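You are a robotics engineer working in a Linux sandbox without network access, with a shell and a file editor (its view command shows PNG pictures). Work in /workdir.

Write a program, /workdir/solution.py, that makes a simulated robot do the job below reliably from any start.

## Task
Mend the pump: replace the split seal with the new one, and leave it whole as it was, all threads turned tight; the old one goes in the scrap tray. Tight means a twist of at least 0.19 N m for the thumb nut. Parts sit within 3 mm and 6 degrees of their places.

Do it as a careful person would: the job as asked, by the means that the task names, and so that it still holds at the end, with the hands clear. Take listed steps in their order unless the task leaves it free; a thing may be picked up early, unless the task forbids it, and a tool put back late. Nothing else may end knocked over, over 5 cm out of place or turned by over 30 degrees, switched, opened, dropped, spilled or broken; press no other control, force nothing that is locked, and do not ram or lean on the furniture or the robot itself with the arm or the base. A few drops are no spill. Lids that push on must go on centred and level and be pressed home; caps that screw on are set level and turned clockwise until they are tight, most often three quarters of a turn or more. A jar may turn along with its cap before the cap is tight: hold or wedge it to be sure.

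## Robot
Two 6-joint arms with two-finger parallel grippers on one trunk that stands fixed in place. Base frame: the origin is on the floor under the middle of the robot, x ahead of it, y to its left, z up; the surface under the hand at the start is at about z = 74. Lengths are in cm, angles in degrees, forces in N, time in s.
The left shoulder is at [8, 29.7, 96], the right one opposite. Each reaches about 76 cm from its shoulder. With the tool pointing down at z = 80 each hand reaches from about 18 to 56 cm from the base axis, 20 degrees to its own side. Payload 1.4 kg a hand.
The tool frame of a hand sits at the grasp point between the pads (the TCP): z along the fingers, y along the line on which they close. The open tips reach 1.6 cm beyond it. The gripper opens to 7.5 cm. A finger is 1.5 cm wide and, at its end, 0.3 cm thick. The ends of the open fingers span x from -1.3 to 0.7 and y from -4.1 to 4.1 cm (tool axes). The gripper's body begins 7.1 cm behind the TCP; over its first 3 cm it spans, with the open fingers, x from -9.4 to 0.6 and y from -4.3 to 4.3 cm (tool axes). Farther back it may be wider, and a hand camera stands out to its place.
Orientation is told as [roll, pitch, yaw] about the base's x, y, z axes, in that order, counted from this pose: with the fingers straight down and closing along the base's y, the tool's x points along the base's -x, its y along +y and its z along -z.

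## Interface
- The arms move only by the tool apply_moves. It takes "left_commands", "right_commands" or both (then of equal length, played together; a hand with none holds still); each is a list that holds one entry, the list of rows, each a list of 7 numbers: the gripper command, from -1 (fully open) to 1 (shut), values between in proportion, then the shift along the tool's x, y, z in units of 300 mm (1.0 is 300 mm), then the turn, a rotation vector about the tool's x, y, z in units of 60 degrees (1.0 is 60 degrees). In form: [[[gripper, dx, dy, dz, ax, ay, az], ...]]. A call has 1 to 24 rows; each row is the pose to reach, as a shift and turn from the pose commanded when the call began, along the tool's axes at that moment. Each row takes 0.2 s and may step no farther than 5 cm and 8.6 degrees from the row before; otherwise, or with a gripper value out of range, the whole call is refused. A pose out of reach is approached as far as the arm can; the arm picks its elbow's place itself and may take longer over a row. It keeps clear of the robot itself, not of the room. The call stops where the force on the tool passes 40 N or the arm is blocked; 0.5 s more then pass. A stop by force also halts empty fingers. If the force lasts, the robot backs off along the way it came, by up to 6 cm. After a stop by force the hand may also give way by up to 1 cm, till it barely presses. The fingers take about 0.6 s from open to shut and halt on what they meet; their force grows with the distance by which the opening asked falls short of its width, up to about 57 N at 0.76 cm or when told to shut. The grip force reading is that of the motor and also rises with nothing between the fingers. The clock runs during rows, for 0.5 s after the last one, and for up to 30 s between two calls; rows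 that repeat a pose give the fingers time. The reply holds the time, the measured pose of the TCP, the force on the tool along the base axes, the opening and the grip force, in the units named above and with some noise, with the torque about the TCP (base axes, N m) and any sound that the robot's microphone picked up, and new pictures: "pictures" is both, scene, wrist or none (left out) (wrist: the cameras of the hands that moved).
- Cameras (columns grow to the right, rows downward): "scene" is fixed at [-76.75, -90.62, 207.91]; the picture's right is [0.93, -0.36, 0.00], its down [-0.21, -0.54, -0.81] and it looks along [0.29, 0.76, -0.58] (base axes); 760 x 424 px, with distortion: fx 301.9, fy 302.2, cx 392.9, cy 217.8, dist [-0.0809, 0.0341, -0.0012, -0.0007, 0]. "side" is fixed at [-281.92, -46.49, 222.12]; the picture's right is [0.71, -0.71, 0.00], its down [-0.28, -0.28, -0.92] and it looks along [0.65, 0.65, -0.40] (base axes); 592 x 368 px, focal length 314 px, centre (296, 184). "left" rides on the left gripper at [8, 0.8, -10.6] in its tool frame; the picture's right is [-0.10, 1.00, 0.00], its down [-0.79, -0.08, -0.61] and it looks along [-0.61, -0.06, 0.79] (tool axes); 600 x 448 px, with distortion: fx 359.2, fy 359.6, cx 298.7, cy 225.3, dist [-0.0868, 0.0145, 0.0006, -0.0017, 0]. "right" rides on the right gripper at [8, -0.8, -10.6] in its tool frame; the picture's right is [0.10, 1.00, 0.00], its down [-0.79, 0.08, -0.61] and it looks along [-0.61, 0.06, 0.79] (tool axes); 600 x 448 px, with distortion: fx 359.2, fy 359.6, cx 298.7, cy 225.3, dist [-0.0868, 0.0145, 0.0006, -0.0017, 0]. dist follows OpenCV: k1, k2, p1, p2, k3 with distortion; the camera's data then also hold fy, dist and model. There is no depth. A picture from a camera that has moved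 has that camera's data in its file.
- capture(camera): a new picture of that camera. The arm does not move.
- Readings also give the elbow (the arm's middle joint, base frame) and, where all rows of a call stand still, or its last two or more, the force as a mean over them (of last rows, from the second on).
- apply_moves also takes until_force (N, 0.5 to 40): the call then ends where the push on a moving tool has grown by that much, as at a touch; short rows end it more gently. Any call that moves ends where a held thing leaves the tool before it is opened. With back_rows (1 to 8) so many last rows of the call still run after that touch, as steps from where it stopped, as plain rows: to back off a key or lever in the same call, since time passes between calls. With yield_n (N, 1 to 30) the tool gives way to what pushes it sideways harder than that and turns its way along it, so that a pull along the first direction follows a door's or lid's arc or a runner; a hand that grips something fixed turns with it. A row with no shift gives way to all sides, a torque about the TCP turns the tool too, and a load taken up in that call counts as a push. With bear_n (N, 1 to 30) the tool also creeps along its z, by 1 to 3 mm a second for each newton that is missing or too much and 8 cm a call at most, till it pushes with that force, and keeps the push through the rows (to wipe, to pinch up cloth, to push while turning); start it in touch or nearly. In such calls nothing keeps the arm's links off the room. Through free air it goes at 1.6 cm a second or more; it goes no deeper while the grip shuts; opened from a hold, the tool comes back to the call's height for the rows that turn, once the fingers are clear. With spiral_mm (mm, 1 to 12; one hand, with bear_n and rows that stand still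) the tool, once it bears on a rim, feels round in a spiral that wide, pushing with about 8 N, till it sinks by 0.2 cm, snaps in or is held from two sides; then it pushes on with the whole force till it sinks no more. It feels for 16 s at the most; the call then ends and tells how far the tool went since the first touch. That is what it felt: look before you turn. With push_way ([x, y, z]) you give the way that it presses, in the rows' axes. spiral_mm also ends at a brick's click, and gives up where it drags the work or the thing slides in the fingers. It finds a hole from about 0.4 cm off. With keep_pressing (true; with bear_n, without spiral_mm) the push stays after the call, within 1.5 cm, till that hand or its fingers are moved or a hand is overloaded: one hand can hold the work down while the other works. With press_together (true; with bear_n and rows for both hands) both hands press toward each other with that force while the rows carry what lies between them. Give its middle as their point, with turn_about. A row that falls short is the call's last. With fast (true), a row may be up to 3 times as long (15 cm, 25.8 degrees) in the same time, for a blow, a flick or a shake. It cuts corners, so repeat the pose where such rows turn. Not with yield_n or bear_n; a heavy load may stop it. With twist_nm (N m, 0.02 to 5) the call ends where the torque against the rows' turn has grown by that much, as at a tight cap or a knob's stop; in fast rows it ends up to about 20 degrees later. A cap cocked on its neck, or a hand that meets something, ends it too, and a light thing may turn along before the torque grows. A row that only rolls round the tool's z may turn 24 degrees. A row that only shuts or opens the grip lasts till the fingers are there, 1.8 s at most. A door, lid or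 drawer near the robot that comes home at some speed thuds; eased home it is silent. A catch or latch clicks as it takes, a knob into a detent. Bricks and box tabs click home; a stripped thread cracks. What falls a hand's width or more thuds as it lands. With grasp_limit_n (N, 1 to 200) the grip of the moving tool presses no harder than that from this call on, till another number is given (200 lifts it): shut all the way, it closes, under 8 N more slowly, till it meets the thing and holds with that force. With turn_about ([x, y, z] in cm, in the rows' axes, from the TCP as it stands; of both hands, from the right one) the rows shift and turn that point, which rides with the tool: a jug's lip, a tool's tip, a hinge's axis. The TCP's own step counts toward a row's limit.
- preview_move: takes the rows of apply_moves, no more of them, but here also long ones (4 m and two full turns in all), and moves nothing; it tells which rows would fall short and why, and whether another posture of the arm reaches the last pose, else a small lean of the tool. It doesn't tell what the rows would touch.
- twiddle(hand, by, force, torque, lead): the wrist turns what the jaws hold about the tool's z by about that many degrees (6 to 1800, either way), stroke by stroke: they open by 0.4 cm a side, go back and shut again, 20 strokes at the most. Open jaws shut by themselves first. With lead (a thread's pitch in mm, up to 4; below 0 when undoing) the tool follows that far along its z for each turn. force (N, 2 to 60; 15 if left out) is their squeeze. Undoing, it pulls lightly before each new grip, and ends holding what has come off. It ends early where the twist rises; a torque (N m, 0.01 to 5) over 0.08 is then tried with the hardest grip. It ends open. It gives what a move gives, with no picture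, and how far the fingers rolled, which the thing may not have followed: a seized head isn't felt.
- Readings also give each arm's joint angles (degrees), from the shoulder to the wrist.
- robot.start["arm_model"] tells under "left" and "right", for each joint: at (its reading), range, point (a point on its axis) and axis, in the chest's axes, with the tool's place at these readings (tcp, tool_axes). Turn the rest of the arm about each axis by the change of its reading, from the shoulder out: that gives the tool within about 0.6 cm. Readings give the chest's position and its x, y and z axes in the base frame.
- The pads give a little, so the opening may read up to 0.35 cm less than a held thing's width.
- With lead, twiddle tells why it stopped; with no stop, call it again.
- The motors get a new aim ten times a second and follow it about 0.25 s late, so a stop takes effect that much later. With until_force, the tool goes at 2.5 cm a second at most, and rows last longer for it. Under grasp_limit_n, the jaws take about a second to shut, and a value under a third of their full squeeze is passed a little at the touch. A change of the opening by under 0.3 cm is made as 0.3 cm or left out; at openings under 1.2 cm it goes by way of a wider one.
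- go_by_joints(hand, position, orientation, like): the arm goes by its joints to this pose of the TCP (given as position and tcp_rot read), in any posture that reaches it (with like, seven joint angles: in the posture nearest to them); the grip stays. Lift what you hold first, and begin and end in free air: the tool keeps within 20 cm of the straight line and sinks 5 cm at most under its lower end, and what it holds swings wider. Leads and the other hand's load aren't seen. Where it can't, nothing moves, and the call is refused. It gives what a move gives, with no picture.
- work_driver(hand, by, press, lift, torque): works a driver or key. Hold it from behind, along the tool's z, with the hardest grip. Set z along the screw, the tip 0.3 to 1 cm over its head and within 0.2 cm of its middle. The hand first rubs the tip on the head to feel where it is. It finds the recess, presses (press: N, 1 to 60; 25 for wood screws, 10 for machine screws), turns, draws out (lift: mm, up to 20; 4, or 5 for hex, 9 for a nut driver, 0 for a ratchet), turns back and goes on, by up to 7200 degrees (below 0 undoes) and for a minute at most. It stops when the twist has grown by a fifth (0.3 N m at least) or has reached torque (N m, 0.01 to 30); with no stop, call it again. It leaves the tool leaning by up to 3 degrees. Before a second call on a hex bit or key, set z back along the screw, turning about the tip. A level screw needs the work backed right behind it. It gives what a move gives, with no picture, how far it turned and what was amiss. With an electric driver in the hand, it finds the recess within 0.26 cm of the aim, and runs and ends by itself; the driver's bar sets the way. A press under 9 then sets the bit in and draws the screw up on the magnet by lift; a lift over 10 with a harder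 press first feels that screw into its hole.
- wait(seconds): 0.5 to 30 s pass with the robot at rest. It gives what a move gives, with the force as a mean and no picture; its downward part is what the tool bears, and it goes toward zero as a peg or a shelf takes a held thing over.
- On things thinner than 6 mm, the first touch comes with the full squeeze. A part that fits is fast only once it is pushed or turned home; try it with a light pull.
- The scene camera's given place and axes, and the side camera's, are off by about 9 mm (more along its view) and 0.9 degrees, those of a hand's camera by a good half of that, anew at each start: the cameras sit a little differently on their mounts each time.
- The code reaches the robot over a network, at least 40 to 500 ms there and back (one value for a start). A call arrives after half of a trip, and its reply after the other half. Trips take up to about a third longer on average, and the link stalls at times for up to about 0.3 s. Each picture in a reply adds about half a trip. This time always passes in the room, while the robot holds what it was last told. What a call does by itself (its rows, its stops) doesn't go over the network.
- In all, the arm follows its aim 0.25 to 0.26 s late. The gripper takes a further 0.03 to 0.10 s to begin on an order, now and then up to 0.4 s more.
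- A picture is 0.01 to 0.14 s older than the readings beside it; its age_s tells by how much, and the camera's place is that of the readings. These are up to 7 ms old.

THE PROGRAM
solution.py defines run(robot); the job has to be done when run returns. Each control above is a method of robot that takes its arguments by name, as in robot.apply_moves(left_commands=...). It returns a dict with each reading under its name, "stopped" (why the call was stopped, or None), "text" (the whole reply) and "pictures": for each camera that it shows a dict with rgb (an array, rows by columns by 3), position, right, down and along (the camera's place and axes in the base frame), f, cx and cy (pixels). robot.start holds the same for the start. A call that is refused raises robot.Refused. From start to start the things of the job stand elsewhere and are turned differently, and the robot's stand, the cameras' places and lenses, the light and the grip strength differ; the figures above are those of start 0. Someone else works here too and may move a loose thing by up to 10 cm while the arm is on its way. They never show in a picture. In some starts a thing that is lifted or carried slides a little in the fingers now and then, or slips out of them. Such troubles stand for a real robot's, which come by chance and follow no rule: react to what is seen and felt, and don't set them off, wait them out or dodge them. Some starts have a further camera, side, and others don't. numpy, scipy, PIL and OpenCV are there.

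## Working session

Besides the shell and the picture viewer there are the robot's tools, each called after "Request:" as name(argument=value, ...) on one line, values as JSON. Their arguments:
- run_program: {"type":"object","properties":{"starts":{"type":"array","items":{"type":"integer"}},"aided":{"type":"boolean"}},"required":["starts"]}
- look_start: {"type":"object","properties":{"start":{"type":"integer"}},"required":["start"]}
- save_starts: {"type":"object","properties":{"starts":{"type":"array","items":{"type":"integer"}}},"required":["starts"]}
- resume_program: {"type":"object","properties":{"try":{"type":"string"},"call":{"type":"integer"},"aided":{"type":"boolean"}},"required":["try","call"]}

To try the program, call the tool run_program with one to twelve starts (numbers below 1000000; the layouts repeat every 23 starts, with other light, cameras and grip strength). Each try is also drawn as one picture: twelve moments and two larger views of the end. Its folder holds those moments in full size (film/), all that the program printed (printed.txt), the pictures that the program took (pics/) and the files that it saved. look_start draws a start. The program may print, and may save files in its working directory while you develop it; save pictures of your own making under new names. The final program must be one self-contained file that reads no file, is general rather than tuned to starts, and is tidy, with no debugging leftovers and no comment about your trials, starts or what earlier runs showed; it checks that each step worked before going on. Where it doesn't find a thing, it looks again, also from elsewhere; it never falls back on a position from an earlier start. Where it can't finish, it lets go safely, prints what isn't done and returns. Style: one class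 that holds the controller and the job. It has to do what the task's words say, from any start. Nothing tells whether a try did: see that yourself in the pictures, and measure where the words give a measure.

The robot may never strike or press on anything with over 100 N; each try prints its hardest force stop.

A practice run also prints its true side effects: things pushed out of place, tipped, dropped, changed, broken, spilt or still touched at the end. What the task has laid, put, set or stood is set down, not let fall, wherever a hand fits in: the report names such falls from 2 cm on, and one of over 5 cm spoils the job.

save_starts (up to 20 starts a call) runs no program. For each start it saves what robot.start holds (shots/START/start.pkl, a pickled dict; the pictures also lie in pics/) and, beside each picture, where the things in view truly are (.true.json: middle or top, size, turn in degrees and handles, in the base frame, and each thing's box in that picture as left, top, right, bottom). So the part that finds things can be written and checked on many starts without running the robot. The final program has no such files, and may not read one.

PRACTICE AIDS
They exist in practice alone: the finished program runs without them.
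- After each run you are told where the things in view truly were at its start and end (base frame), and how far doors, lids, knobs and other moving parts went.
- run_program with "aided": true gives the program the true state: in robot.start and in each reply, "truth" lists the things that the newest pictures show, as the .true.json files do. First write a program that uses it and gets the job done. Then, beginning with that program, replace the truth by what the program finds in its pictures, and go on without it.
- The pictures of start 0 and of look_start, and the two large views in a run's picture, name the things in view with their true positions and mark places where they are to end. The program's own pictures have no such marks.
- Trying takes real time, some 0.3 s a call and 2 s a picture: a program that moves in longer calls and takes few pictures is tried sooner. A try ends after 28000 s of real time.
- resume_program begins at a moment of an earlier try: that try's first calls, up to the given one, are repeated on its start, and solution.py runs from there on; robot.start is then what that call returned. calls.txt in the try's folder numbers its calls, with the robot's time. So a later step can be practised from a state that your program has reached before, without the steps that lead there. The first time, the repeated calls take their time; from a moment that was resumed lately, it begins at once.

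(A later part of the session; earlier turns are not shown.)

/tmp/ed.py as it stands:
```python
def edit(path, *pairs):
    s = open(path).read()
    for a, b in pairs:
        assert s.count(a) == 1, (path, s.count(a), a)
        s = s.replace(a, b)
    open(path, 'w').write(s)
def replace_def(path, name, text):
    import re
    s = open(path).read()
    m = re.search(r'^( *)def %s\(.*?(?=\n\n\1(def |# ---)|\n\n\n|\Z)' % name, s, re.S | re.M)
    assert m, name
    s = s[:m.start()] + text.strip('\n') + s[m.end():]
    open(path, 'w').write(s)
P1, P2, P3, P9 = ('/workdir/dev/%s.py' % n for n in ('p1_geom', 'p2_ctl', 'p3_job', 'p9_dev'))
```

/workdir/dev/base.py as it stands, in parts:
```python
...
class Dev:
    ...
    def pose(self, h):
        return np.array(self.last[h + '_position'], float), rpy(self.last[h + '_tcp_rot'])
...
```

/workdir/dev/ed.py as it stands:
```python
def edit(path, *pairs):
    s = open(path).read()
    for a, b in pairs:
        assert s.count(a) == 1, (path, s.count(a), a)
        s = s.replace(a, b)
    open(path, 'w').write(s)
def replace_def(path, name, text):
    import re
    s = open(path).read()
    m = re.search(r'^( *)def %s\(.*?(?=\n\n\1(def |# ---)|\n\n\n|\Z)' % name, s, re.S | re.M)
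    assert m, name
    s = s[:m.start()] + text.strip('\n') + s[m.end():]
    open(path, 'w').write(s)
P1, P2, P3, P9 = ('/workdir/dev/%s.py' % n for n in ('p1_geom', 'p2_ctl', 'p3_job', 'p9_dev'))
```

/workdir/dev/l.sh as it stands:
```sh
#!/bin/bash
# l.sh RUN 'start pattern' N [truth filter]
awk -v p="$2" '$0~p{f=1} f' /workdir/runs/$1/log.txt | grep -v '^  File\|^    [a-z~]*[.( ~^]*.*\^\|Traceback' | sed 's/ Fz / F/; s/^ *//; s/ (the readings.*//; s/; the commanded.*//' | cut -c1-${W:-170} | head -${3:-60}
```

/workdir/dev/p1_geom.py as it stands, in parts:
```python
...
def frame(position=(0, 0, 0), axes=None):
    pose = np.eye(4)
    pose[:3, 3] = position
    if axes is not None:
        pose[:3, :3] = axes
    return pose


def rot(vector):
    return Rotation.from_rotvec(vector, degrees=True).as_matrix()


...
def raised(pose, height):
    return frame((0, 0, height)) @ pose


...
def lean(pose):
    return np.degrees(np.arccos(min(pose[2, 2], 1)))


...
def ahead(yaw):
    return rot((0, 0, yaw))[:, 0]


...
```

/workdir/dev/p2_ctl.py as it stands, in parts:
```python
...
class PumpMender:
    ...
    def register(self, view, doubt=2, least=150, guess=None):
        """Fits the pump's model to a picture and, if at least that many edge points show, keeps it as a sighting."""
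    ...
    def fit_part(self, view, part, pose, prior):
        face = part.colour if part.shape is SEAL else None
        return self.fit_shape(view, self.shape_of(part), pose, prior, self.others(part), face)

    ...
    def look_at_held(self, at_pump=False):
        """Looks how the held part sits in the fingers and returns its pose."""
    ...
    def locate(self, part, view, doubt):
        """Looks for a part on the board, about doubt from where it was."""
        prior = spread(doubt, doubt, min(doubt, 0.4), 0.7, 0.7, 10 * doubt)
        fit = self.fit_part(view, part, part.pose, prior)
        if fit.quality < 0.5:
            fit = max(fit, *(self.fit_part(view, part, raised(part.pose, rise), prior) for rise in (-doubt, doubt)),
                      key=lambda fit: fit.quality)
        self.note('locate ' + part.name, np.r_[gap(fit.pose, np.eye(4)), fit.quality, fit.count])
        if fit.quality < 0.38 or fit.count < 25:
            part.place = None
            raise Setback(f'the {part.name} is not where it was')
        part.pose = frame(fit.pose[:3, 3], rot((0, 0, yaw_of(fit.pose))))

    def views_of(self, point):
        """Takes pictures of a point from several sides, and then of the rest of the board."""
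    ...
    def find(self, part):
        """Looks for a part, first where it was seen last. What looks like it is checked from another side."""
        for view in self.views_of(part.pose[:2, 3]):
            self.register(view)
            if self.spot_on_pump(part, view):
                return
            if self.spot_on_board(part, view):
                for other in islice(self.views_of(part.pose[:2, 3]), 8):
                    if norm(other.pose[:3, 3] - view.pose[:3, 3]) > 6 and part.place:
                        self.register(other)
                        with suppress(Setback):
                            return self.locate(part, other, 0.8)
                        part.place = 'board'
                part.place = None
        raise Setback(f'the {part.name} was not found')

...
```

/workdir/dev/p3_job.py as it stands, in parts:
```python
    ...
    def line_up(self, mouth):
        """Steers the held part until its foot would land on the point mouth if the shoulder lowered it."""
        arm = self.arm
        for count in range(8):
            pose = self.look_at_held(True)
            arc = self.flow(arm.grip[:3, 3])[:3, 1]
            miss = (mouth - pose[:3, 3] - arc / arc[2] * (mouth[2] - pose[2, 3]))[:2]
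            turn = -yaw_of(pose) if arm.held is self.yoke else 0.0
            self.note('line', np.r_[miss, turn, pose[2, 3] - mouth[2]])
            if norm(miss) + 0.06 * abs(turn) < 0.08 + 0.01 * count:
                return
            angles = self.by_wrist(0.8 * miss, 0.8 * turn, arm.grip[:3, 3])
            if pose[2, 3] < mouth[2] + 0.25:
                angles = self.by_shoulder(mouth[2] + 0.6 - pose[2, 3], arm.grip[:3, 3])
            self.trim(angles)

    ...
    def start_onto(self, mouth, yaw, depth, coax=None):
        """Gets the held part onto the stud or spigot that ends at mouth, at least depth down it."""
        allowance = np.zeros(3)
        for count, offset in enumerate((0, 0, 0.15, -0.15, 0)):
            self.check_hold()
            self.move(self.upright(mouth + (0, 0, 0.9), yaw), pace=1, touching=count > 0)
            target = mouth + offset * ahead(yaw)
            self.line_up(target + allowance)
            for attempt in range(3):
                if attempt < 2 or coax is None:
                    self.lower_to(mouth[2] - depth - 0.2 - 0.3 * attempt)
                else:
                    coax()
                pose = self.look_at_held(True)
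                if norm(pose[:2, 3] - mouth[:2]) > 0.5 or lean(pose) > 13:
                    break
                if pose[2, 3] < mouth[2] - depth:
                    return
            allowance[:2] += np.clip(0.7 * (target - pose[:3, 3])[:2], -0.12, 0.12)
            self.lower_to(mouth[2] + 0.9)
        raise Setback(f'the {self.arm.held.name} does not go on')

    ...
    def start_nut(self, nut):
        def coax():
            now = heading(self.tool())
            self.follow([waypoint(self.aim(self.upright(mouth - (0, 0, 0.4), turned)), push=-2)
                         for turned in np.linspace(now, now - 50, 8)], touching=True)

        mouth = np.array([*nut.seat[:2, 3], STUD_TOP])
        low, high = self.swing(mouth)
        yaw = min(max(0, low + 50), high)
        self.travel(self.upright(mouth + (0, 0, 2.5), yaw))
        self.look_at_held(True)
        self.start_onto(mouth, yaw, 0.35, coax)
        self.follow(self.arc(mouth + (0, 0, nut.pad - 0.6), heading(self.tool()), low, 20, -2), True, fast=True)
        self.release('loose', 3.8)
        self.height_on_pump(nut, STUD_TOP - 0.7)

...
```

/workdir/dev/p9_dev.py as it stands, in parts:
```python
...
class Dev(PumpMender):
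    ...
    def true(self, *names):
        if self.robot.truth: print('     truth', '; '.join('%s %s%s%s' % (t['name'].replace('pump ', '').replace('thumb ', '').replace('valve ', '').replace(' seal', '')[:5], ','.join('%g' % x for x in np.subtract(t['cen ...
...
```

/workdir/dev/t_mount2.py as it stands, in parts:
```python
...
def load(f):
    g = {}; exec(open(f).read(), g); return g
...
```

View /workdir/pics/s.png

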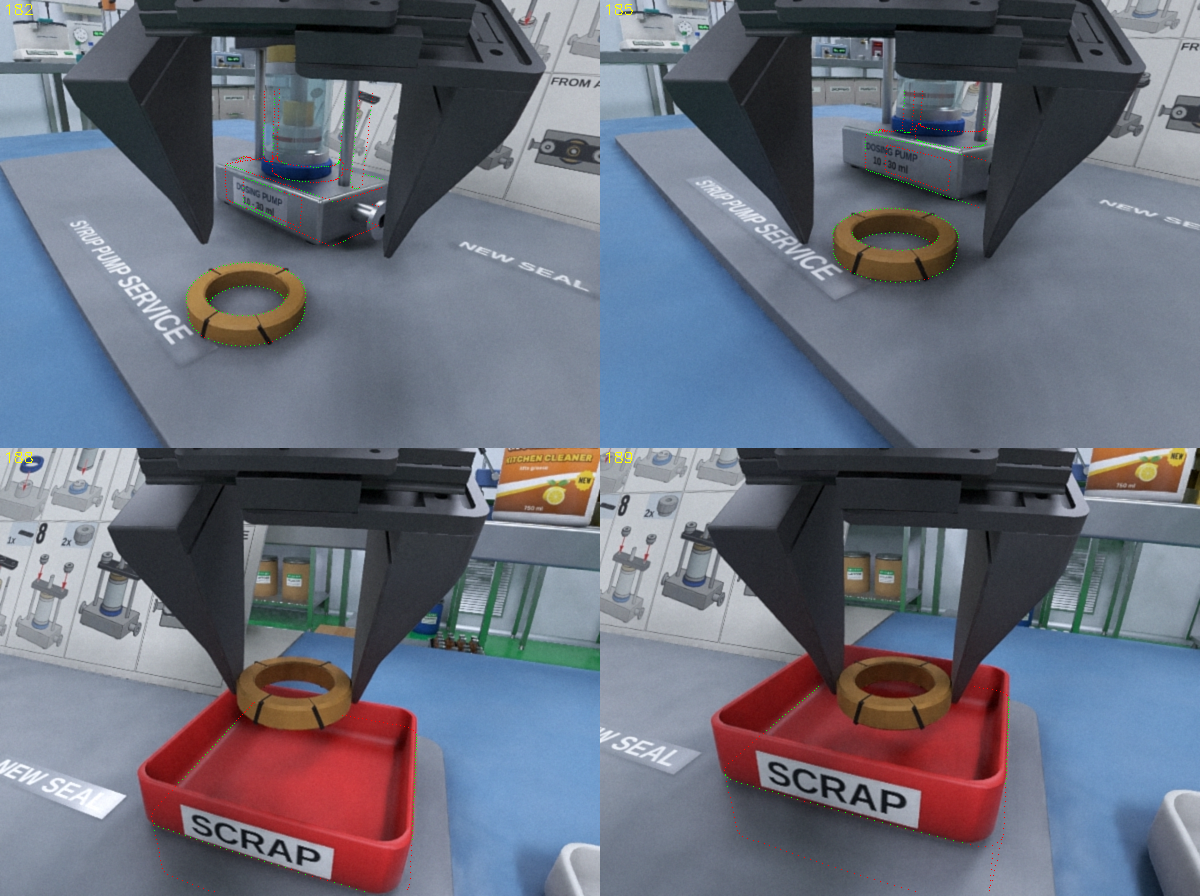

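```bash
cd /workdir && grep -n "^TRAY\|^NUT\|^SEAL\|^YOKE\|^STUD\|^def prism" -A2 dev/p1_geom.py | cut -c1-140; python3 -c "
import json,glob
for t in json.load(open(glob.glob('shots/0/pics/*scene*.true.json')[0] if glob.glob('shots/0/pics/*scene*.true.json') else glob.glob('shots/0/*scene*.true.json')[0])):
    if 'scrap' in str(t): print(t)
" | cut -c1-250; for r in 050_start13 050_start18; do echo == $r; W=120 dev/l.sh $r '>> right nut: hand -> pump' 400 | awk '/^line/{l=$2" "$3; f=1; n=0; next} /^held/{if(f&&$4<14.3){if(!n++)printf "\n  L %s: ", l; printf "(%s %s %s | %s %s %s) ",$2,$3,$4,$5,$6,$9}} /^Setb|^sits/{printf "\n%s", $0} /^truth/{printf "\n%s", substr($0,60)} />> left nut/{print ""; exit}' | cut -c1-170; done
```

```text
143:def prism(radius, low, high, half=(0, 0), hole=0.0, at=None, rims=(0, 1), bevel=0.0):
144-    """An upright cylinder or, with half, a box whose corners are rounded; rims lists the ends that show."""
145-    return Record(radius=radius, ends=(low, high), half=np.array(half, float), hole=hole,
--
237:STUD_Y, STUD_TOP = 4.5, 14.0
238-BLOCK = [prism(0.1, 0.3, 3.18, (3.4, 5.5)), prism(1.75, 3.2, 5.0, rims=(1,), bevel=0.15),
239-         prism(0.01, -0.03, 0.0, (1.0, 3.0), at=frame((-3.61, 0, 1.7), rot((0, -90, 0))), rims=(1,))]
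--
245:SEAL = [prism(2.6, 0, 1.0, hole=1.8, bevel=0.1)]
246:YOKE = [prism(0.8, 0, 1.0, (0.9, 5.1), bevel=0.08), prism(1.15, 0.99, 1.0, rims=(1,)),
247-        *(prism(0.43, 0.99, 1.0, at=frame((0, y, 0)), rims=(1,)) for y in (-STUD_Y, STUD_Y))]
248:NUT = [prism(0.9, 0, 0.5, rims=(0,)), prism(1.35, 0.5, 1.6, bevel=0.1), prism(0.41, 1.59, 1.6, rims=(1,))]
249:TRAY = [prism(0.8, 0, 2.8, (4.2, 4.7))]
250-BARREL = [prism(2.29, 0, 6.4), prism(2.28, 6.4, 7.4), prism(1.05, 7.4, 8.2, rims=()),  # cylinder, guide bush
251-          prism(0.6, 8.2, 11.2, rims=(1,), bevel=0.2)]  # the piston's rod
== 050_start13

sits 21.01 0.27 -0.03 0.95 F-1.5 w 2.44 v125 r0.56/205
sits 21.82 0.32 -0.03 0.92 F0.9 w 2.44 v126 r0.63/523
  L -0.01 -0.06: (0.01 -4.48 14.05 | 0.34 0.86 F3.8) (0.04 -4.48 14.05 | 0.15 0.64 F3.4) (-0.09 -4.77 14.04 | -0.37 -1.11 F3.4) 
sits 21.93 0.4 -0.02 0.85 F-1.5 w 2.44 v133 r0.63/318
  L 0.06 -0.01: (0.07 -4.4 14.05 | 1.35 0.93 F3.1) (0.08 -4.42 14.05 | 1.28 0.94 F4.5) (-0.03 -4.76 14.06 | -0.33 -1.03 F4.0) 
sits 22.18 0.42 -0.03 0.84 F-1.9 w 2.44 v140 r0.62/309
  L 0.1 0.03: (0.15 -4.32 14.06 | 1.57 0.82 F4.6) (0.18 -4.31 14.05 | 1.54 0.76 F5.0) (0.05 -4.73 14.05 | -0.2 -1.25 F3.3) 
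sits 22.41 0.41 -0.03 0.85 F-2.5 w 2.44 v147 r0.64/308
  L -0.02 0.05: (0.06 -4.22 14.08 | 1.72 1.05 F2.9) (0.08 -4.21 14.08 | 1.67 1.16 F4.2) (0.06 -4.66 14.08 | -0.11 -1.21 F2.2) 
sits 22.52 0.44 -0.03 0.82 F-2.7 w 2.44 v154 r0.64/309
  L 0.03 0.01: (0.03 -4.04 14.08 | 2.71 0.9 F4.1) (0.05 -4.03 14.09 | 2.92 1.31 F3.9) (0.06 -4.6 14.06 | -0.06 -0.95 F2.4) 
Setback: the right nut does not go on.
-0.1,12.1 y-90; nut 0.4,-4.9,15.5 t3; split -8.6,-7.7,0.5; bl
-0.1,12.1 y-90; nut 0.5,-5.1,17.3 t3; block 0,0,7 y-90
sits 22.13 0.45 -0.03 0.82 F-2.3 w 2.44 v165 r0.63/183
sits 22.57 0.45 -0.04 0.82 F-1.3 w 2.44 v166 r0.61/502
  L -0.04 0.07: (0.05 -4.58 14.06 | 0.83 1.41 F2.3) (0.05 -4.6 14.05 | 0.8 1.46 F3.3) (-0.24 -4.81 14.05 | -0.75 -0.39 F1.7) 
sits 22.77 0.43 -0.03 0.83 F-1.7 w 2.44 v171 r0.64/316
  L 0.06 0.04: (0.09 -4.46 14.06 | 1.11 0.83 F2.9) (0.1 -4.46 14.06 | 1.16 1.05 F2.7) (-0.02 -4.78 14.06 | -0.24 -0.95 F2.3) 
sits 22.79 0.42 -0.03 0.83 F-1.2 w 2.44 v176 r0.65/310
  L 0.06 0.06: (0.26 -4.32 14.09 | 2.2 0.18 F2.2) (0.28 -4.32 14.08 | 2.32 0.48 F2.6) (0.08 -4.81 14.07 | -0.6 -1.55 F2.0) 
sits 22.67 0.43 -0.03 0.82 F-2.2 w 2.44 v182 r0.66/301
  L 0.05 0.05: (-0.03 -4.21 14.07 | 1.7 1.3 F2.9) (-0.04 -4.22 14.07 | 1.61 1.59 F1.9) (-0.04 -4.64 14.05 | -0.43 -1.04 F4.6) 
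sits 22.97 0.42 -0.02 0.83 F-2.7 w 2.44 v187 r0.63/312
  L 0.1 0.02: (0.05 -4.11 14.09 | 2.29 0.92 F2.8) (0.09 -4.1 14.08 | 2.24 0.99 F2.3) (0.14 -4.62 14.06 | -0.08 -0.58 F1.5) 
Setback: the right nut does not go on.
-0.1,12.1 y-90; nut 0.6,-4.9,15.8 t3; split -8.6,-7.7,0.5; bl
-0.1,12.1 y-90; nut 0.6,-4.9,17.8 t4; block 0,0,7 y-90
sits 22.41 0.45 -0.03 0.81 F-3.1 w 2.44 v196 r0.65/161
sits 22.35 0.46 -0.04 0.8 F-2.2 w 2.44 v197 r0.60/468
  L -0.05 0.03: (-0.05 -4.52 13.99 | 0.63 1.82 F1.9) (-0.15 -4.48 13.4 | 0.7 1.78 F-0.2) 
-0.1,12.1 y-90; nut 0,-4.5,14.1; block 0,0,7 y-90
-0.1,12.1 y-90; nut 0,-4.5,13.4; split -8.6,-7.7,0.5; block 0
== 050_start18

sits 21.69 0.26 -0.01 1.03 F-2.7 w 2.46 v130 r0.58/182
sits 22.02 0.27 -0.01 1.03 F0.9 w 2.46 v131 r0.62/592
  L -0.02 -0.07: (0.07 -4.46 14.01 | 0.38 1.39 F3.2) (0.09 -4.46 14.02 | 0.51 1.52 F2.7) (-0.05 -4.76 14.01 | -0.6 -0.76 F1.6) 
sits 21.77 0.27 -0.01 1.02 F-0.8 w 2.46 v136 r0.57/351
  L -0.03 0.03: (0.14 -4.45 14.03 | 0.46 1.46 F2.8) (0.18 -4.43 14 | 0.62 1.96 F2.7) (-0.02 -4.81 14.02 | -0.48 -0.82 F3.6) 
sits 22.05 0.26 0 1.02 F-1.5 w 2.46 v140 r0.56/349
  L 0.11 -0.04: (0.17 -4.25 14.03 | 1.19 1.01 F2.6) (0.22 -4.23 14.01 | 1.14 0.87 F2.1) (0.18 -4.79 14.01 | -0.26 -1.2 F3.6) 
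sits 21.9 0.27 0 1.01 F-2.2 w 2.46 v148 r0.55/341
  L -0.01 0: (-0.07 -4.18 14.02 | 1.36 1.34 F2.9) (-0.06 -4.18 14.03 | 1.43 1.48 F4.2) (0.16 -4.58 13.99 | -0.12 -0.39 F2.4) 
sits 21.84 0.24 0 1.03 F-2.8 w 2.46 v153 r0.57/344
  L -0.01 -0.03: (-0.02 -4.1 14.01 | 1.84 1.66 F2.2) (0.02 -4.08 14 | 1.82 1.83 F2.9) (0.19 -4.56 14 | 0.19 -0.67 F2.1) 
Setback: the right nut does not go on.
1,0,12.1 y-90; nut -6.2,26.8,0.8; nut 0.8,-4.9,15.9 t4; split
1,0,12.1 y-90; nut -6.2,26.8,0.8; nut 0.9,-5,17.4 t4; split -
sits 21.69 0.29 -0.01 1.01 F-0.8 w 2.46 v164 r0.60/219
sits 21.29 0.33 -0.02 1.1 F0.6 w 2.46 v165 r0.63/553
  L -0.02 0.07: (0.09 -4.64 14.02 | 0.26 -0.1 F2.8) (0.12 -4.64 14.01 | 0.23 -0.08 F2.6) (-0.2 -4.9 14 | -0.89 -0.8 F5.3) 
sits 20.33 0.25 0 1.15 F-2.0 w 2.46 v170 r0.56/350
  L -0.02 0.03: (0.08 -4.36 14 | 0.9 0.69 F2.8) (0.11 -4.35 13.99 | 0.69 0.38 F4.2) (0.09 -4.79 13.99 | -0.45 -1.08 F3.6) 
sits 19.97 0.22 0 1.16 F-1.1 w 2.46 v176 r0.55/346
  L -0.01 -0.02: (0.22 -4.26 13.95 | 0.67 0.7 F1.9) (0.2 -4.31 13.96 | 0.58 0.57 F4.4) (0.21 -4.81 14.01 | -0.25 -1.13 F0.7) 
sits 20.16 0.21 0 1.16 F-3.4 w 2.46 v182 r0.56/344
  L 0.04 0.06: (-0.23 -4.18 14 | 1.51 1.4 F3.5) (-0.23 -4.18 14 | 1.44 1.48 F4.5) (0.09 -4.45 13.98 | 0.24 -0.5 F0.7) 
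sits 20.32 0.22 0.01 1.16 F0.5 w 2.46 v187 r0.57/364
  L 0.02 0.03: (-0.16 -4.18 14 | 1.54 1.37 F2.5) (-0.16 -4.2 14.01 | 1.51 1.42 F3.4) (0.08 -4.54 13.99 | 0.17 -0.59 F1.8) 
Setback: the right nut does not go on.
1,0,12.1 y-90; nut -6.2,26.8,0.8; nut 0.5,-4.7,15.5 t3; split
1,0,12.1 y-90; nut -6.2,26.8,0.8; nut 0.4,-4.7,17.5 t3; split
sits 20.32 0.26 0 1.13 F-2.5 w 2.46 v195 X0.28/294
sits 20.71 0.26 -0.01 1.12 F-0.4 w 2.46 v196 r0.62/594
  L 0.06 -0.02: (-0.13 -4.49 13.36 | 0.72 1.46 F0.0) 
1,0,12.1 y-90; nut -6.2,26.8,0.8; nut 0,-4.5,14.1; split -9,-
1,0,12.1 y-90; nut -6.2,26.7,0.8; nut 0,-4.5,13.4; split -9,-
```

```bash
cd /workdir && cat > dev/an20.py <<'E'
import glob,re,numpy as np
rows=[]
for r in sorted(glob.glob('runs/0[345]*_start*')):
    if r<'runs/036': continue
    cur=None;seq=None
    for l in open(r+'/log.txt'):
        w=l.split()
        if l.startswith('>>'):
            cur=l[3:].split(':')[0] if 'hand -> pump' in l and ('nut' in l or 'yoke' in l) else None; seq=None
        elif cur and w and w[0]=='line': seq=None; armed=True
        elif cur and w and w[0]=='held' and float(w[3])<14.3:
            y0={'left nut':4.5,'right nut':-4.5,'yoke':0}[cur]
            p=(float(w[1]),round(float(w[2])-y0,2),float(w[3]))
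            if seq is None: seq=[]; rows.append((r[5:],cur,seq))
            seq.append(p)
for cur in ('right nut','left nut','yoke'):
    R=[x for x in rows if x[1]==cur]
    ok=lambda s:next((i for i,p in enumerate(s) if p[2]<13.65),None)
    print(cur,len(R),'went on at lowering 0/1/2/never:',[sum(ok(s)==k for _,_,s in R) for k in (0,1,2,None)])
    print('  first on :',' '.join('(%g %g)'%s[0][:2] for _,_,s in R if ok(s)==0))
    print('  later on :',' '.join('(%g %g %g>%d)'%(*s[0],ok(s)) for _,_,s in R if ok(s)))
    print('  never    :',' '.join('%s(%g %g)'%(r.split('t')[-1],*s[0][:2]) for r,_,s in R if ok(s) is None and np.hypot(*s[0][:2])<.25))
E
python3 dev/an20.py
```

```text
Traceback (most recent call last):
  File "/workdir/dev/an20.py", line 6, in <module>
    for l in open(r+'/log.txt'):
             ~~~~^^^^^^^^^^^^^^
FileNotFoundError: [Errno 2] No such file or directory: 'runs/037_start1/log.txt'
```

```bash
cd /workdir && sed -i "s#if r<'runs/036': continue#if r<'runs/036' or not glob.glob(r+'/log.txt'): continue#" dev/an20.py && python3 dev/an20.py
```

```text
right nut 48 went on at lowering 0/1/2/never: [18, 2, 2, 26]
  first on : (-0.06 -0.02) (-0.12 -0.01) (-0.04 0.03) (-0.03 -0.03) (-0.16 0.06) (-0.06 0.02) (-0.09 0.03) (-0.04 0.04) (-0.13 0.02) (-0.02 0.03) (-0.02 0.01) (-0.09 -0.02) (-0.13 0.01) (-0.07 0) (-0.11 -0.03) (-0.01 -0.04) (-0.13 0) (-0.05 0)
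  later on : (-0.15 0.05 13.94>2) (0 0 13.83>1) (-0.05 -0.02 13.99>1) (0 0.06 13.92>2)
  never    : 10(0.06 -0.05) 10(0.2 0.02) 13(0.01 0.02) 13(0.07 0.1) 13(0.15 0.18) 13(0.05 -0.08) 13(0.09 0.04) 18(0.07 0.04) 18(0.14 0.05) 18(0.09 -0.14) 18(0.08 0.14) 31(-0.18 0.12)
left nut 31 went on at lowering 0/1/2/never: [18, 2, 2, 9]
  first on : (-0.13 -0.02) (-0.11 0.01) (-0.08 0) (-0.09 -0.04) (-0.2 0.08) (-0.17 0.02) (0 0.02) (-0.09 0.03) (-0.02 0.02) (-0.11 -0.01) (-0.03 -0.01) (-0.13 -0.01) (-0.19 0.03) (-0.11 0.05) (-0.11 -0.01) (-0.12 0.05) (-0.14 0.02) (-0.12 0.03)
  later on : (-0.03 0.03 13.93>1) (-0.09 0.07 13.66>1) (-0.17 0.34 14.05>2) (-0.19 0.02 13.94>2)
  never    : 4(0.1 0.02) 4(0.12 -0.08) 10(0.06 0) 10(0.11 -0.01) 16(0.24 -0.05) 30(0.1 0) 30(0.03 0.06)
yoke 23 went on at lowering 0/1/2/never: [17, 5, 1, 0]
  first on : (-0.03 -0.02) (0.01 0.1) (-0.07 -0.04) (0.04 -0.01) (1.73 16.99) (0.03 -0.06) (-0.07 0.01) (0.09 -0.03) (-0.01 -0.18) (-0.01 0.01) (-0.01 0) (0 -0.02) (-0.05 -0.03) (-0.03 -0.05) (0.01 0) (0.04 -0.03) (-0.05 -0.05)
  later on : (-0.19 0.03 13.92>2) (0.04 0.01 13.72>1) (0.1 0.06 13.78>1) (0.02 0.02 13.73>1) (-0.02 -0.14 13.67>1) (0.05 0.02 13.81>1)
  never    : 
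```

```bash
cd /workdir && python3 - <<'E'
exec(open('/workdir/dev/ed.py').read())
edit(P3,
('''            allowance[:2] += np.clip(0.7 * (target - pose[:3, 3])[:2], -0.12, 0.12)
''',''),
('''                pose = self.look_at_held(True)
                if norm(pose[:2, 3] - mouth[:2]) > 0.5 or lean(pose) > 13:
''','''                pose = self.look_at_held(True)
                if not attempt:
                    allowance[:2] += np.clip(0.7 * (target - pose[:3, 3])[:2], -0.12, 0.12)
                if norm(pose[:2, 3] - mouth[:2]) > 0.5 or lean(pose) > 13:
'''),
('''        self.start_onto(mouth, yaw, 0.35, coax)
''','''        self.start_onto(mouth - 0.09 * ahead(yaw), yaw, 0.35, coax)  # a held nut looks a little nearer than it is
'''))
edit(P2,
('''            fit = max(fit, *(self.fit_part(view, part, raised(part.pose, rise), prior) for rise in (-doubt, doubt)),
                      key=lambda fit: fit.quality)
''','''            poses = [raised(part.pose, rise) for rise in (-doubt, doubt)]
            poses += [part.pose @ frame(axes=rot((0, 0, 90)))] * (part is self.tray)
            fit = max(fit, *(self.fit_part(view, part, pose, prior) for pose in poses), key=lambda fit: fit.quality)
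'''),
('''        for view in self.views_of(part.pose[:2, 3]):
            self.register(view)
''','''        for view in self.views_of(part.pose[:2, 3]):
            self.register(view, 4)
'''),
('self.register(other)\n','self.register(other, 4)\n'))
E
grep -h -i '"name": "scrap tray"' -A14 $(ls shots/0/*scene*.true.json shots/0/pics/*scene*.true.json 2>/dev/null | head -1) | tr -d ' \n' | cut -c1-100; python3 - <<'E'
import pickle
d=pickle.load(open('/workdir/runs/050_start23/v005.pkl','rb'))
print([t for t in d['meta']['truth'] if 'scrap' in t['name'] or 'nut' in t['name']][:3])
E
W=130 dev/l.sh 050_start19 '>> new seal: hand' 75 | grep -v '^truth\|^tips\|^sits\|^locate\|^pick\|^line'
```

```text
{"time_s":0.0,"things":[{"name":"newseal","centre":[52.9,2.8,75.3],"size":[5.2,5.2,1.0],"yaw":132.0,
[{'name': 'thumb nut', 'centre': [49.0, 11.5, 88.2], 'size': [2.7, 2.7, 1.6], 'yaw': -90.0, 'tilt': 0, 'foot_top_z': [87.4, 89.0]}, {'name': 'scrap tray', 'top': [58.0, -10.5, 75.2], 'size': [9.6, 8.6], 'yaw': -90.0}, {'name': 'scrap tray', 'centre': [58.0, -10.5, 76.2], 'size': [11.0, 10.0, 2.8], 'yaw': -90.0, 'tilt': 0, 'foot_top_z': [74.8, 77.6]}]
>> new seal: hand -> pump call 186 t 366.3 left
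held -0.82 -13.78 2.82 0.3 0.26 35.57 0.9 F-0.6 w 4.83 v75 r0.59/377
v76 reg True q 0.65 n 400 step [ 0.54  0.28 -0.24 -0.15  0.17  0.48]
>> new seal: board -> pump call 193 t 376.1 left
held 0.16 -13.73 1.96 -0.11 0.51 -53.72 0.9 F-3.0 w 4.69 v80 X0.54/101
>> new seal: hand -> pump call 202 t 388.8 left
held -0.09 0.19 15.46 -0.54 0.17 -89.95 0.91 F1.3 w 4.69 v81 r0.55/308
held -0.04 0.1 8.93 0.56 0.39 -90.31 0.8 F0.8 w 4.69 v82 r0.59/317
held -0.13 0.13 5.88 0.32 0.88 -90.17 0.78 F1.2 w 4.69 v83 r0.52/257
held -0.01 0.07 5.93 0.52 0.65 -90.15 0.76 F-0.9 w 4.69 v84 r0.44/257
held 0.34 -0.02 5.94 1.13 0.04 -90.19 0.76 F0.6 w 4.69 v85 r0.56/264
held 0.07 0.22 5.14 0.5 0.93 -90.08 0.72 F0.4 w 4.69 v86 r0.49/267
held 0.02 -0.03 5.18 -0.16 0.43 -90.14 0.75 F-0.5 w 4.69 v87 r0.47/257
held -0.02 0.02 5.07 -0.13 0.69 -90.2 0.75 F-0.2 w 4.69 v88 r0.48/261
held -0.03 0.03 5.05 0.26 1.17 -90.24 0.73 F0.7 w 4.69 v89 r0.51/258
held -0.01 0.05 5.01 2.31 3.51 -90.28 0.73 F0.4 w 4.67 v90 r0.45/240
held 0 0.23 5.08 2.81 3.7 -90.31 0.73 F-1.1 w 4.67 v91 r0.52/244
held 0.01 -0.09 5.06 2.35 3.37 -90.31 0.74 F-1.3 w 4.69 v92 r0.56/239
new seal 0.11 -0.02 4.6 10.23 -1.27 0.1 0.13 F-1.2 w 6.19 v93 r0.54/254
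on pump new seal 0.01 -0.12 4.4 23.71 12.77 1.28 0.76 103 F-1.2 w 6.19 v93 r0.54/254
>> new seal: loose -> pump call 228 t 412.8 left
new seal 0.08 0.02 3.75 10.61 2.46 -0.2 0.24 F0.6 w 6.99 v94 r0.56/337
on pump new seal 0.01 -0.03 4.42 23.32 13.04 1.18 0.74 100 F0.6 w 6.99 v94 r0.56/337
left on pump 0.54 F-1.2 w 4.28 v97 r0.59/337
new seal -0.03 0.03 4.27 -0.42 1.04 0 0.18 F0.8 w 6.97 v98 r0.51/341
on pump new seal 0.53 -0.14 4.48 6.45 28.69 1.56 0.7 107 F0.8 w 6.97 v98 r0.51/341
[call 247 stopped: stopped in row 5 (left hand): the held thing left the tool
[call 249 stopped: stopped in row 3 (left hand): the held thing left the tool
left on pump 0.6 F-0.3 w 4.35 v101 r0.61/324
new seal 0.02 0 4.5 -11.62 2.18 0.17 0.24 F-0.5 w 6.95 v102 r0.53/311
on pump new seal 0.5 -0.16 4.47 0.38 28.75 0.11 0.43 113 F-0.5 w 6.95 v102 r0.53/311
Setback: the new seal is not seen on the pump.
>> new seal: None -> pump call 257 t 465.5 left
on pump new seal 0.61 0.04 4.29 -7.19 28.68 -1.74 0.79 117 F0.5 w 7.47 v104 r0.61/696
>> new seal: loose -> pump call 259 t 468.8 left
new seal -0.04 -0.02 4.45 -9.86 5.12 0.41 0.25 F-0.9 w 6.99 v107 r0.56/314
on pump new seal 0.46 0.16 4.48 -8.23 28.36 -2 0.76 118 F-0.9 w 6.99 v107 r0.56/314
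[call 272 stopped: stopped in row 3 (left hand): the held thing left the tool
left on pump 0.2 F-1.0 w 4.31 v110 r0.50/345
new seal 0.07 -0.04 4.42 -9.11 -1.12 -0.09 0.24 F-0.2 w 7.01 v111 r0.49/341
on pump new seal 1.08 0.05 4.52 1.93 29.18 0.47 0.84 122 F-0.2 w 7.01 v111 r0.49/341
[call 283 stopped: stopped in row 4 (left hand): the held thing left the tool
left on pump 0 F-1.7 w 4.28 v114 r0.46/312
held 1.37 0.03 9.56 -21.18 23.61 -89 0.6 F-1.7 w 4.28 v115 r0.58/267
>> new seal: hand -> pump call 288 t 516.5 left
held -1.07 -13.8 2.47 -13.21 8.22 -55.3 0.63 F1.9 w 4.28 v116 X0.53/98
>> new seal: board -> pump call 295 t 526.2 left
```

```bash
cd /workdir && W=130 dev/l.sh 050_start23 '>> old seal: pump' 40 | grep -v '^tips\|^sits\|^locate\|^pick\|^line' | awk '/>> old seal: hand/{exit} {print}'; echo;  W=130 dev/l.sh 050_start25 '>> new seal: hand' 90 | grep -v '^tips\|^locate\|^pick\|^line' | awk '/>> cylinder/{exit} {print}'
```

```text
>> old seal: pump -> board call 143 t 357.3 left
old seal -0.02 0 3.18 -0.48 -0.23 0 0.67 F0.9 w 7.0 v62 r0.55/430
rock 0.09 -0.54 4.93 F-4.0 w 5.11 v64 r0.52/388
rock -0.1 -0.73 5.11 F-1.1 w 5.11 v64 r0.52/388
rock 0.02 -0.49 5.2 F-3.6 w 5.11 v64 r0.52/388
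rock -0.07 -0.73 5.43 F-4.4 w 5.11 v64 r0.52/388
rock 0.05 -0.51 5.59 F-3.9 w 5.11 v64 r0.52/388
rock -0.08 -0.72 5.76 F-3.6 w 5.11 v64 r0.52/388
old seal 0.02 -0.05 4.14 0.9 -0.66 0 0.71 F1.3 w 7.0 v65 r0.59/284
rock -0.07 -0.51 4.71 F-3.0 w 5.11 v66 r0.55/280
rock 0.04 -0.74 4.89 F-2.7 w 5.11 v66 r0.55/280
rock -0.01 -0.51 4.96 F-3.1 w 5.11 v66 r0.55/280
rock 0.07 -0.73 5.14 F-3.0 w 5.11 v66 r0.55/280
[call 172 stopped: stopped in row 4 (left hand): the held thing left the tool
rock 0.8 -1 6.6 F0.8 w 4.44 v66 r0.55/280
left on pump 0.29 F-1.1 w 4.44 v67 r0.58/261
old seal 0.12 0.06 5.29 -12.23 1.78 0.15 0.05 F1.5 w 6.96 v68 r0.52/264
on pump old seal 0.96 -0.64 4.22 18.99 22.47 -0.6 0.46 103 F1.5 w 6.96 v68 r0.52/264
Setback: the old seal is not seen on the pump.
truth new 3.9,-13.2,0.5; cylin -8.8,12.9,3.2; yoke 0.6,17.1,0.5 y-90; split 1.2,-0.7,4.9 t29; block 0,0,7 y-90
truth new 3.9,-13.2,0.5; cylin -8.8,12.9,3.2; yoke 0.6,17.1,0.5 y-90; split 1.2,-0.7,4.9 t29; block 0,0,7 y-90
>> old seal: None -> board call 181 t 425.8 left
on pump old seal 0.94 -0.54 4.44 16.24 28.33 -2.07 0.69 117 F1.3 w 7.46 v70 r0.60/708
truth new 3.9,-13.2,0.5; cylin -8.8,12.9,3.2; pisto -8.8,12.9,5.8 t1; yoke 0.6,17.1,0.5 y-90; split 1.2,-0.7,4.9 t29; block 0,0,7 
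>> old seal: loose -> board call 183 t 429.9 left
old seal -0.04 -0.04 4.2 1.79 0.47 0 0.26 F0.3 w 6.96 v73 r0.60/256
on pump old seal 0.94 -0.71 4.37 14.51 25.81 -2.15 0.77 125 F0.3 w 6.96 v73 r0.60/256
[call 195 stopped: stopped in row 5 (left hand): the held thing left the tool
left on pump 0 F-0.7 w 4.17 v76 r0.52/280
held 1.44 -0.54 10.01 -5.55 37.13 -85.05 0.59 F-0.7 w 4.17 v77 r0.56/304
truth new 3.9,-13.2,0.5; cylin -8.8,12.9,3.2; yoke 0.5,17.1,0.5 y-90; split 1.9,-0.4,16.8 t31; block 0,0,7 y-90

>> new seal: hand -> pump call 188 t 402.8 left
sits 30.23 0.54 0 1.05 F-1.4 w 4.85 v73 X0.46/58
held -1.82 -13.59 2.98 0.27 -0.04 -9.66 0.93 F-1.5 w 4.85 v74 r0.44/236
truth new -1.9,-13.8,0.5; cylin -8.1,13,3.2; pisto -8.2,13,6; yoke 1.1,17.2,0.5 y-90; nut -8.7,26.9,0.8; nut -9.2,21,0.8; split -9
>> new seal: board -> pump call 195 t 412.6 left
held -1.6 -13.76 2.28 -0.16 0.58 -68.89 0.92 F-1.8 w 4.86 v79 X0.53/98
truth new -1.7,-13.8,2.7; cylin -8.1,13,3.2; pisto -8.2,13,6; yoke 1.1,17.2,0.5 y-90; nut -8.7,26.9,0.8; nut -9.2,21,0.8; split -9
>> new seal: hand -> pump call 204 t 425.4 left
sits 20.37 0.24 -0.01 1.08 F-1.8 w 4.86 v79 X0.53/98
held 0.32 0.47 14.35 2.61 -4.02 -90.13 0.42 F1.1 w 4.86 v80 r0.52/309
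sits 20.19 0.74 -0.14 2.25 F1.1 w 4.86 v80 r0.52/309
Setback: the new seal has shifted in the fingers.
truth new 0.1,-0.4,13.5 t15; cylin -8.1,13,3.2; pisto -8.2,13,6; yoke 1.1,17.2,0.5 y-90; nut -8.7,26.9,0.8; nut -9.2,21,0.8; split
Setback: the new seal slipped out of the fingers.
truth new 0.6,-0.6,4.9 t29; cylin -8.1,13,3.2; pisto -8.2,13,6; yoke 1.1,17.2,0.5 y-90; nut -8.7,26.9,0.8; nut -9.2,21,0.8; split 
truth new 0.6,-0.6,4.9 t29; cylin -8.1,13,3.2; pisto -8.2,13,6; yoke 1.1,17.2,0.5 y-90; nut -8.7,26.9,0.8; nut -9.2,21,0.8; split 
>> new seal: None -> pump call 212 t 436.0 left
on pump new seal 0.71 -0.53 4.18 20.44 21.15 -0.12 0.78 119 F1.3 w 7.5 v84 r0.62/697
truth new 0.6,-0.6,4.9 t29; cylin -8.1,13,3.2; pisto -8.2,13,6; yoke 1.1,17.2,0.5 y-90; nut -8.7,26.9,0.8; nut -9.2,21,0.8; split 
>> new seal: loose -> pump call 214 t 439.6 left
new seal -0.02 0.06 3.81 11.13 0.91 -0.07 0.22 F-0.6 w 6.99 v87 r0.54/295
on pump new seal 0.43 -0.5 4.4 19.94 21.36 -0.24 0.82 99 F-0.6 w 6.99 v87 r0.54/295
[call 226 stopped: stopped in row 5 (left hand): the held thing left the tool
[call 228 stopped: stopped in row 4 (left hand): the held thing left the tool
left on pump 0.42 F-0.6 w 4.28 v90 r0.58/304
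new seal 0.05 -0.01 4.25 4.63 -2.24 0 0.19 F-0.3 w 6.97 v91 r0.53/290
on pump new seal 0.21 -1.14 4.52 29.22 7.3 -1.77 0.5 99 F-0.3 w 6.97 v91 r0.53/290
Setback: the new seal is not seen on the pump.
truth new 0.3,-1.2,4.9 t29; cylin -8.1,13,3.2; pisto -8.2,13,6; yoke 1.1,17.2,0.5 y-90; nut -8.7,26.9,0.8; nut -9.2,21,0.8; split 
truth new 0.3,-1.2,4.9 t29; cylin -8.1,13,3.2; pisto -8.2,13,6; yoke 1.1,17.2,0.5 y-90; nut -8.7,26.9,0.8; nut -9.2,21,0.8; split 
>> new seal: None -> pump call 236 t 484.2 left
on pump new seal 0.44 -1.1 4.26 28.42 6.55 3.75 0.81 130 F0.0 w 7.47 v93 r0.62/698
truth new 0.3,-1.2,4.9 t29; cylin -8.1,13,3.2; pisto -8.2,13,6; yoke 1.1,17.2,0.5 y-90; nut -8.7,26.9,0.8; nut -9.2,21,0.8; split 
>> new seal: loose -> pump call 238 t 487.9 left
new seal -0.01 -0.01 4.18 4.28 -1.26 0 0.18 F0.7 w 6.97 v96 r0.52/290
on pump new seal 0.28 -1.26 4.24 29.96 3.42 4.57 0.54 99 F0.7 w 6.97 v96 r0.52/290
[call 250 stopped: stopped in row 5 (left hand): the held thing left the tool
left on pump 0 F-2.6 w 4.24 v99 r0.55/311
held 0.25 -0.97 9.41 18.22 28.21 -87.04 0.86 F-2.6 w 4.24 v100 r0.57/330
truth new 0.5,-1.1,16.7 t29; cylin -8.1,13,3.2; pisto -8.2,13,6; yoke 1.1,17.2,0.5 y-90; nut -8.7,26.9,0.8; nut -9.2,21,0.8; split
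>> new seal: hand -> pump call 255 t 520.2 left
sits 57.73 0.26 0.02 0.5 F-0.5 w 4.24 v100 r0.57/330
held -1.78 -14.21 3.06 -6.27 17.19 35.83 0.98 F0.3 w 4.24 v101 r0.65/449
truth new -2.3,-13.9,0.5; cylin -8.1,13,3.2; pisto -8.1,13,6; yoke 1.1,17.2,0.5 y-90; nut -8.7,26.9,0.8; nut -9.2,21,0.8; split -9
>> new seal: board -> pump call 263 t 534.7 left
held -2.08 -14.03 2.44 0.02 0.3 -69.53 0.92 F-2.0 w 4.85 v106 X0.53/96
truth new -2.2,-13.9,2.9; cylin -8.1,13,3.2; pisto -8.1,13,6; yoke 1.1,17.2,0.5 y-90; nut -8.7,26.9,0.8; nut -9.2,20.9,0.8; split 
>> new seal: hand -> pump call 272 t 548.9 left
sits 20.16 0.16 0 1.04 F-2.0 w 4.85 v106 X0.53/96
held 0.2 0.18 15.6 0.03 -0.39 -89.71 0.91 F0.3 w 4.85 v107 r0.60/321
sits 20.1 0.15 0 1.05 F0.3 w 4.85 v107 r0.60/321
held -0.06 0.06 8.71 -0.22 0.13 -89.85 0.8 F0.2 w 4.85 v108 r0.57/328
sits 20.22 0.15 0 1.05 F0.2 w 4.85 v108 r0.57/328
held -0.02 0.07 5.81 -0.05 0.49 -89.91 0.77 F0.1 w 4.85 v109 r0.56/275
held 0.16 -0.09 5.92 0.1 -0.03 -89.98 0.74 F-2.4 w 4.85 v110 r0.57/281
held 0.26 0 5.93 0.28 0.01 -89.91 0.74 F0.0 w 4.85 v111 r0.56/289
held 0.47 -0.21 5.93 -0.05 -0.8 -89.93 0.78 F-0.6 w 4.85 v112 r0.57/285
held 0.25 -0.11 5.93 -0.05 -0.15 -89.84 0.75 F-0.4 w 4.85 v113 r0.54/285
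held -0.06 -0.04 5.02 -0.55 0.98 -89.93 0.77 F0.4 w 4.85 v114 r0.56/274
held -0.08 -0.03 5.02 -0.54 1 -89.9 0.76 F0.6 w 4.85 v115 r0.55/274
held -0.12 -0.05 4.87 -0.15 0.78 -89.86 0.76 F1.8 w 4.85 v116 r0.51/277
held -0.1 -0.04 4.84 0.37 0.71 -89.81 0.74 F2.5 w 4.85 v117 r0.52/275
new seal -0.01 0.01 4.9 0.76 -0.65 0.05 0.82 F-0.3 w 6.17 v118 r0.48/293
truth new 0,0,5.3 t1; cylin -8.1,13,3.2; pisto -8.1,13,6; yoke 1.1,17.2,0.5 y-90; nut -8.7,26.9,0.8; nut -9.2,20.9,0.8; split -9.9
>> new seal: loose -> pump call 296 t 575.8 left
new seal -0.06 -0.02 4.93 1.19 0.11 -0.01 0.76 F-2.0 w 4.07 v120 r0.61/295
new seal -0.1 0.04 4.67 -0.91 0.06 0 0.78 F-1.6 w 4.07 v122 r0.55/327
```

```bash
cd /workdir && for r in 050_start23 050_start25; do echo == $r; grep -B7 -A6 "Setback: the yoke slipped" runs/$r/log.txt | sed 's/^ *//; s/ (the readings.*//' | cut -c1-150; done; echo == 19; grep -B12 -A9 "Setback: the yoke does not" runs/050_start19/log.txt | sed 's/^ *//; s/ (the readings.*//' | cut -c1-150
```

```text
== 050_start23
truth new 3.9,-13.2,0.5; cylin 0,0,7.4; pisto 0,0,10.2; yoke 0,-0.1,12.1 y-91; nut -9.3,26.6,0.8; nut 0.7,-4.8,17.4 t2; split 0,0,3.7; block 0,0,7 y-9
>> right nut: hand -> board call 84 t 253.3 left
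held -9.72 20.97 2.93 -0.66 0.06 59.99 0.74 Fz 0.9 w 2.62 v40 X0.00/0
locate right nut -9.09 21.19 -0.13 -0.02 -0.08 60.13 0.63 71 Fz -1.9 w 4.2 v41 X0.00/0
truth new 3.9,-13.2,0.5; cylin 0,0,7.4; yoke 0,-0.1,12.1 y-91; nut -9.3,26.6,0.8; nut -9.2,20.9,0.8; block 0,0,7 y-90
>> yoke: pump -> board call 91 t 265.8 left
[call 100 stopped: stopped in row 7 (left hand): the held thing left the tool; the commanded pose is now the measured one]
Setback: the yoke slipped out of the fingers.
truth new 3.9,-13.2,0.5; cylin 0,0,7.4; pisto 0,0,10.2; yoke 0,0,12.3 y-89 t6; split 0,0,3.7; block 0,0,7 y-90
v45 reg False q 0.35 n 377 step [-0.09 -0.19 -0.04 -0.13  0.02 -0.61]
truth new 3.9,-13.2,0.5; cylin 0,0,7.4; pisto 0,0,10.2; yoke 0,0,12.3 y-89 t6; split 0,0,3.7; block 0,0,7 y-90
>> yoke: None -> board call 105 t 292.5 left
on pump yoke 0.08 0.05 11.72 5.68 -1.06 0.21 0.76 169 Fz -1.6 w 7.49 v47 r0.55/951
truth new 3.9,-13.2,0.5; cylin 0,0,7.4; pisto 0,0,10.2; yoke 0,0,12.3 y-89 t6; split 0,0,3.7; block 0,0,7 y-90
== 050_start25
>> yoke: board -> pump call 379 t 692.2 left
locate yoke 0.84 17.15 0.04 0.16 0.07 0.86 0.9 186 Fz 1.5 w 5.51 v147 r0.59/368
locate yoke 0.82 17.18 0.05 0.16 0.13 1.06 0.91 186 Fz 0.9 w 5.51 v148 r0.61/300
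pick 0.11 0.14 -1.43 Fz 0.9 w 5.51 v148 r0.61/300
locate yoke 0.83 17.15 0.05 0.23 0.14 0.96 0.85 185 Fz 0.8 w 5.51 v149 r0.61/181
pick 0.05 0.09 -0.05 Fz 0.8 w 5.51 v149 r0.61/181
[call 387 stopped: stopped in row 4 (left hand): the held thing left the tool; the commanded pose is now the measured one]
Setback: the yoke slipped out of the fingers.
truth new -0.1,0,3.7; cylin 0,0.1,7.4; pisto 0,0,10.2 t1; yoke 1.4,17.2,0.5 y-91; nut -8.7,26.9,0.8; nut -9.2,21,0.8; split -9.9,-7.8,0.5; block 0,0,7
truth new -0.1,0,3.7; cylin 0,0.1,7.4; pisto 0,0,10.2 t1; yoke 1.4,17.2,0.5 y-91; nut -8.7,26.9,0.8; nut -9.2,21,0.8; split -9.9,-7.8,0.5; block 0,0,7
>> yoke: None -> pump call 390 t 710.4 left
spot yoke 1.37 17.13 -0.04 0.08 -0.02 -0.37 0.86 186 Fz -2.6 w 7.5 v151 r0.68/924
locate yoke 1.25 17.13 -0.1 0.02 0.01 -0.3 0.91 186 Fz -1.0 w 7.5 v153 r0.56/526
truth new -0.1,0,3.7; cylin 0,0.1,7.4; pisto 0,0,10.2 t1; yoke 1.4,17.2,0.5 y-91; nut -8.7,26.9,0.8; nut -9.2,21,0.8; split -9.9,-7.8,0.5; block 0,0,7
== 19
truth new -0.1,0.1,3.7; cylin -0.1,0,7.5; pisto 0,0,10.2; yoke 2.4,17.1,2.7 y-91; nut -8.2,26.7,0.8; nut -7.9,20.9,0.8; split -9.1,-7.8,0.5; block 0,0
>> yoke: hand -> pump call 420 t 674.0 left
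sits 20.42 -0.01 0.38 1.08 Fz -2.7 w 3.36 v165 r0.53/213
held 0.11 -0.24 16.42 -0.35 0.1 -0.92 0.81 Fz -1.5 w 3.36 v166 r0.54/184
held 0.01 -0.3 15.99 -0.66 0.01 -0.73 0.83 Fz 1.1 w 3.36 v167 r0.51/201
sits 20.49 -0.01 0.39 1.09 Fz 1.1 w 3.36 v167 r0.51/201
held 0.13 -0.06 14.93 -0.2 -0.12 -0.24 0.83 Fz -0.1 w 3.36 v168 r0.51/213
line 0 0.02 0.24 0.93 Fz -0.1 w 3.36 v168 r0.51/213
held -0.02 -0.14 13.67 0.07 1.47 -0.4 0.77 Fz -0.2 w 3.36 v169 r0.47/275
held -0.05 -0.2 13.18 -0.06 1.74 -0.4 0.72 Fz 1.2 w 3.36 v170 r0.50/285
held 0.03 -0.02 11.84 0.13 -0.11 0.01 0.78 Fz 1.4 w 3.36 v171 r0.48/328
yoke 0.02 -0.11 11.87 0.4 0.46 -0.13 0.78 Fz -1.1 w 5.17 v172 r0.46/345
Setback: the yoke does not go down.
truth new -0.1,0.1,3.7; cylin 0,0,7.4 t1; pisto 0,0,10.2; yoke 0,0.1,12.1 y-90 t1; nut -8.2,26.7,0.8; nut -7.9,20.9,0.8; split -9.1,-7.8,0.5; block 0,
truth new -0.1,0.1,3.7; cylin 0,0,7.4 t1; pisto 0,0,10.2; yoke 0,0.1,12.1 y-90 t1; nut -8.2,26.7,0.8; nut -7.9,20.9,0.8; split -9.1,-7.8,0.5; block 0,
>> yoke: loose -> pump call 438 t 693.4 left
held -0.01 -0.03 11.69 0.1 0.31 -0.15 0.8 Fz 3.8 w 3.36 v177 r0.46/292
yoke -0.03 -0.04 11.75 0.05 0.25 -0.02 0.8 Fz -0.7 w 5.17 v178 r0.48/320
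truth new -0.1,0.1,3.7; cylin -0.1,0,7.4; pisto 0,0,10.2; yoke -0.1,0,12.1 y-90; nut -8.2,26.7,0.8; nut -7.9,20.9,0.8; split -9.1,-7.8,0.5; block 0,0,
>> right nut: board -> pump call 450 t 706.1 left
locate right nut -7.59 20.7 -0.08 -0.05 -0.05 -60.06 0.53 72 Fz 0.8 w 4.77 v179 r0.59/272
locate right nut -7.59 20.81 0.04 0 -0.09 -60.06 0.48 73 Fz 2.5 w 4.77 v180 r0.58/226
```

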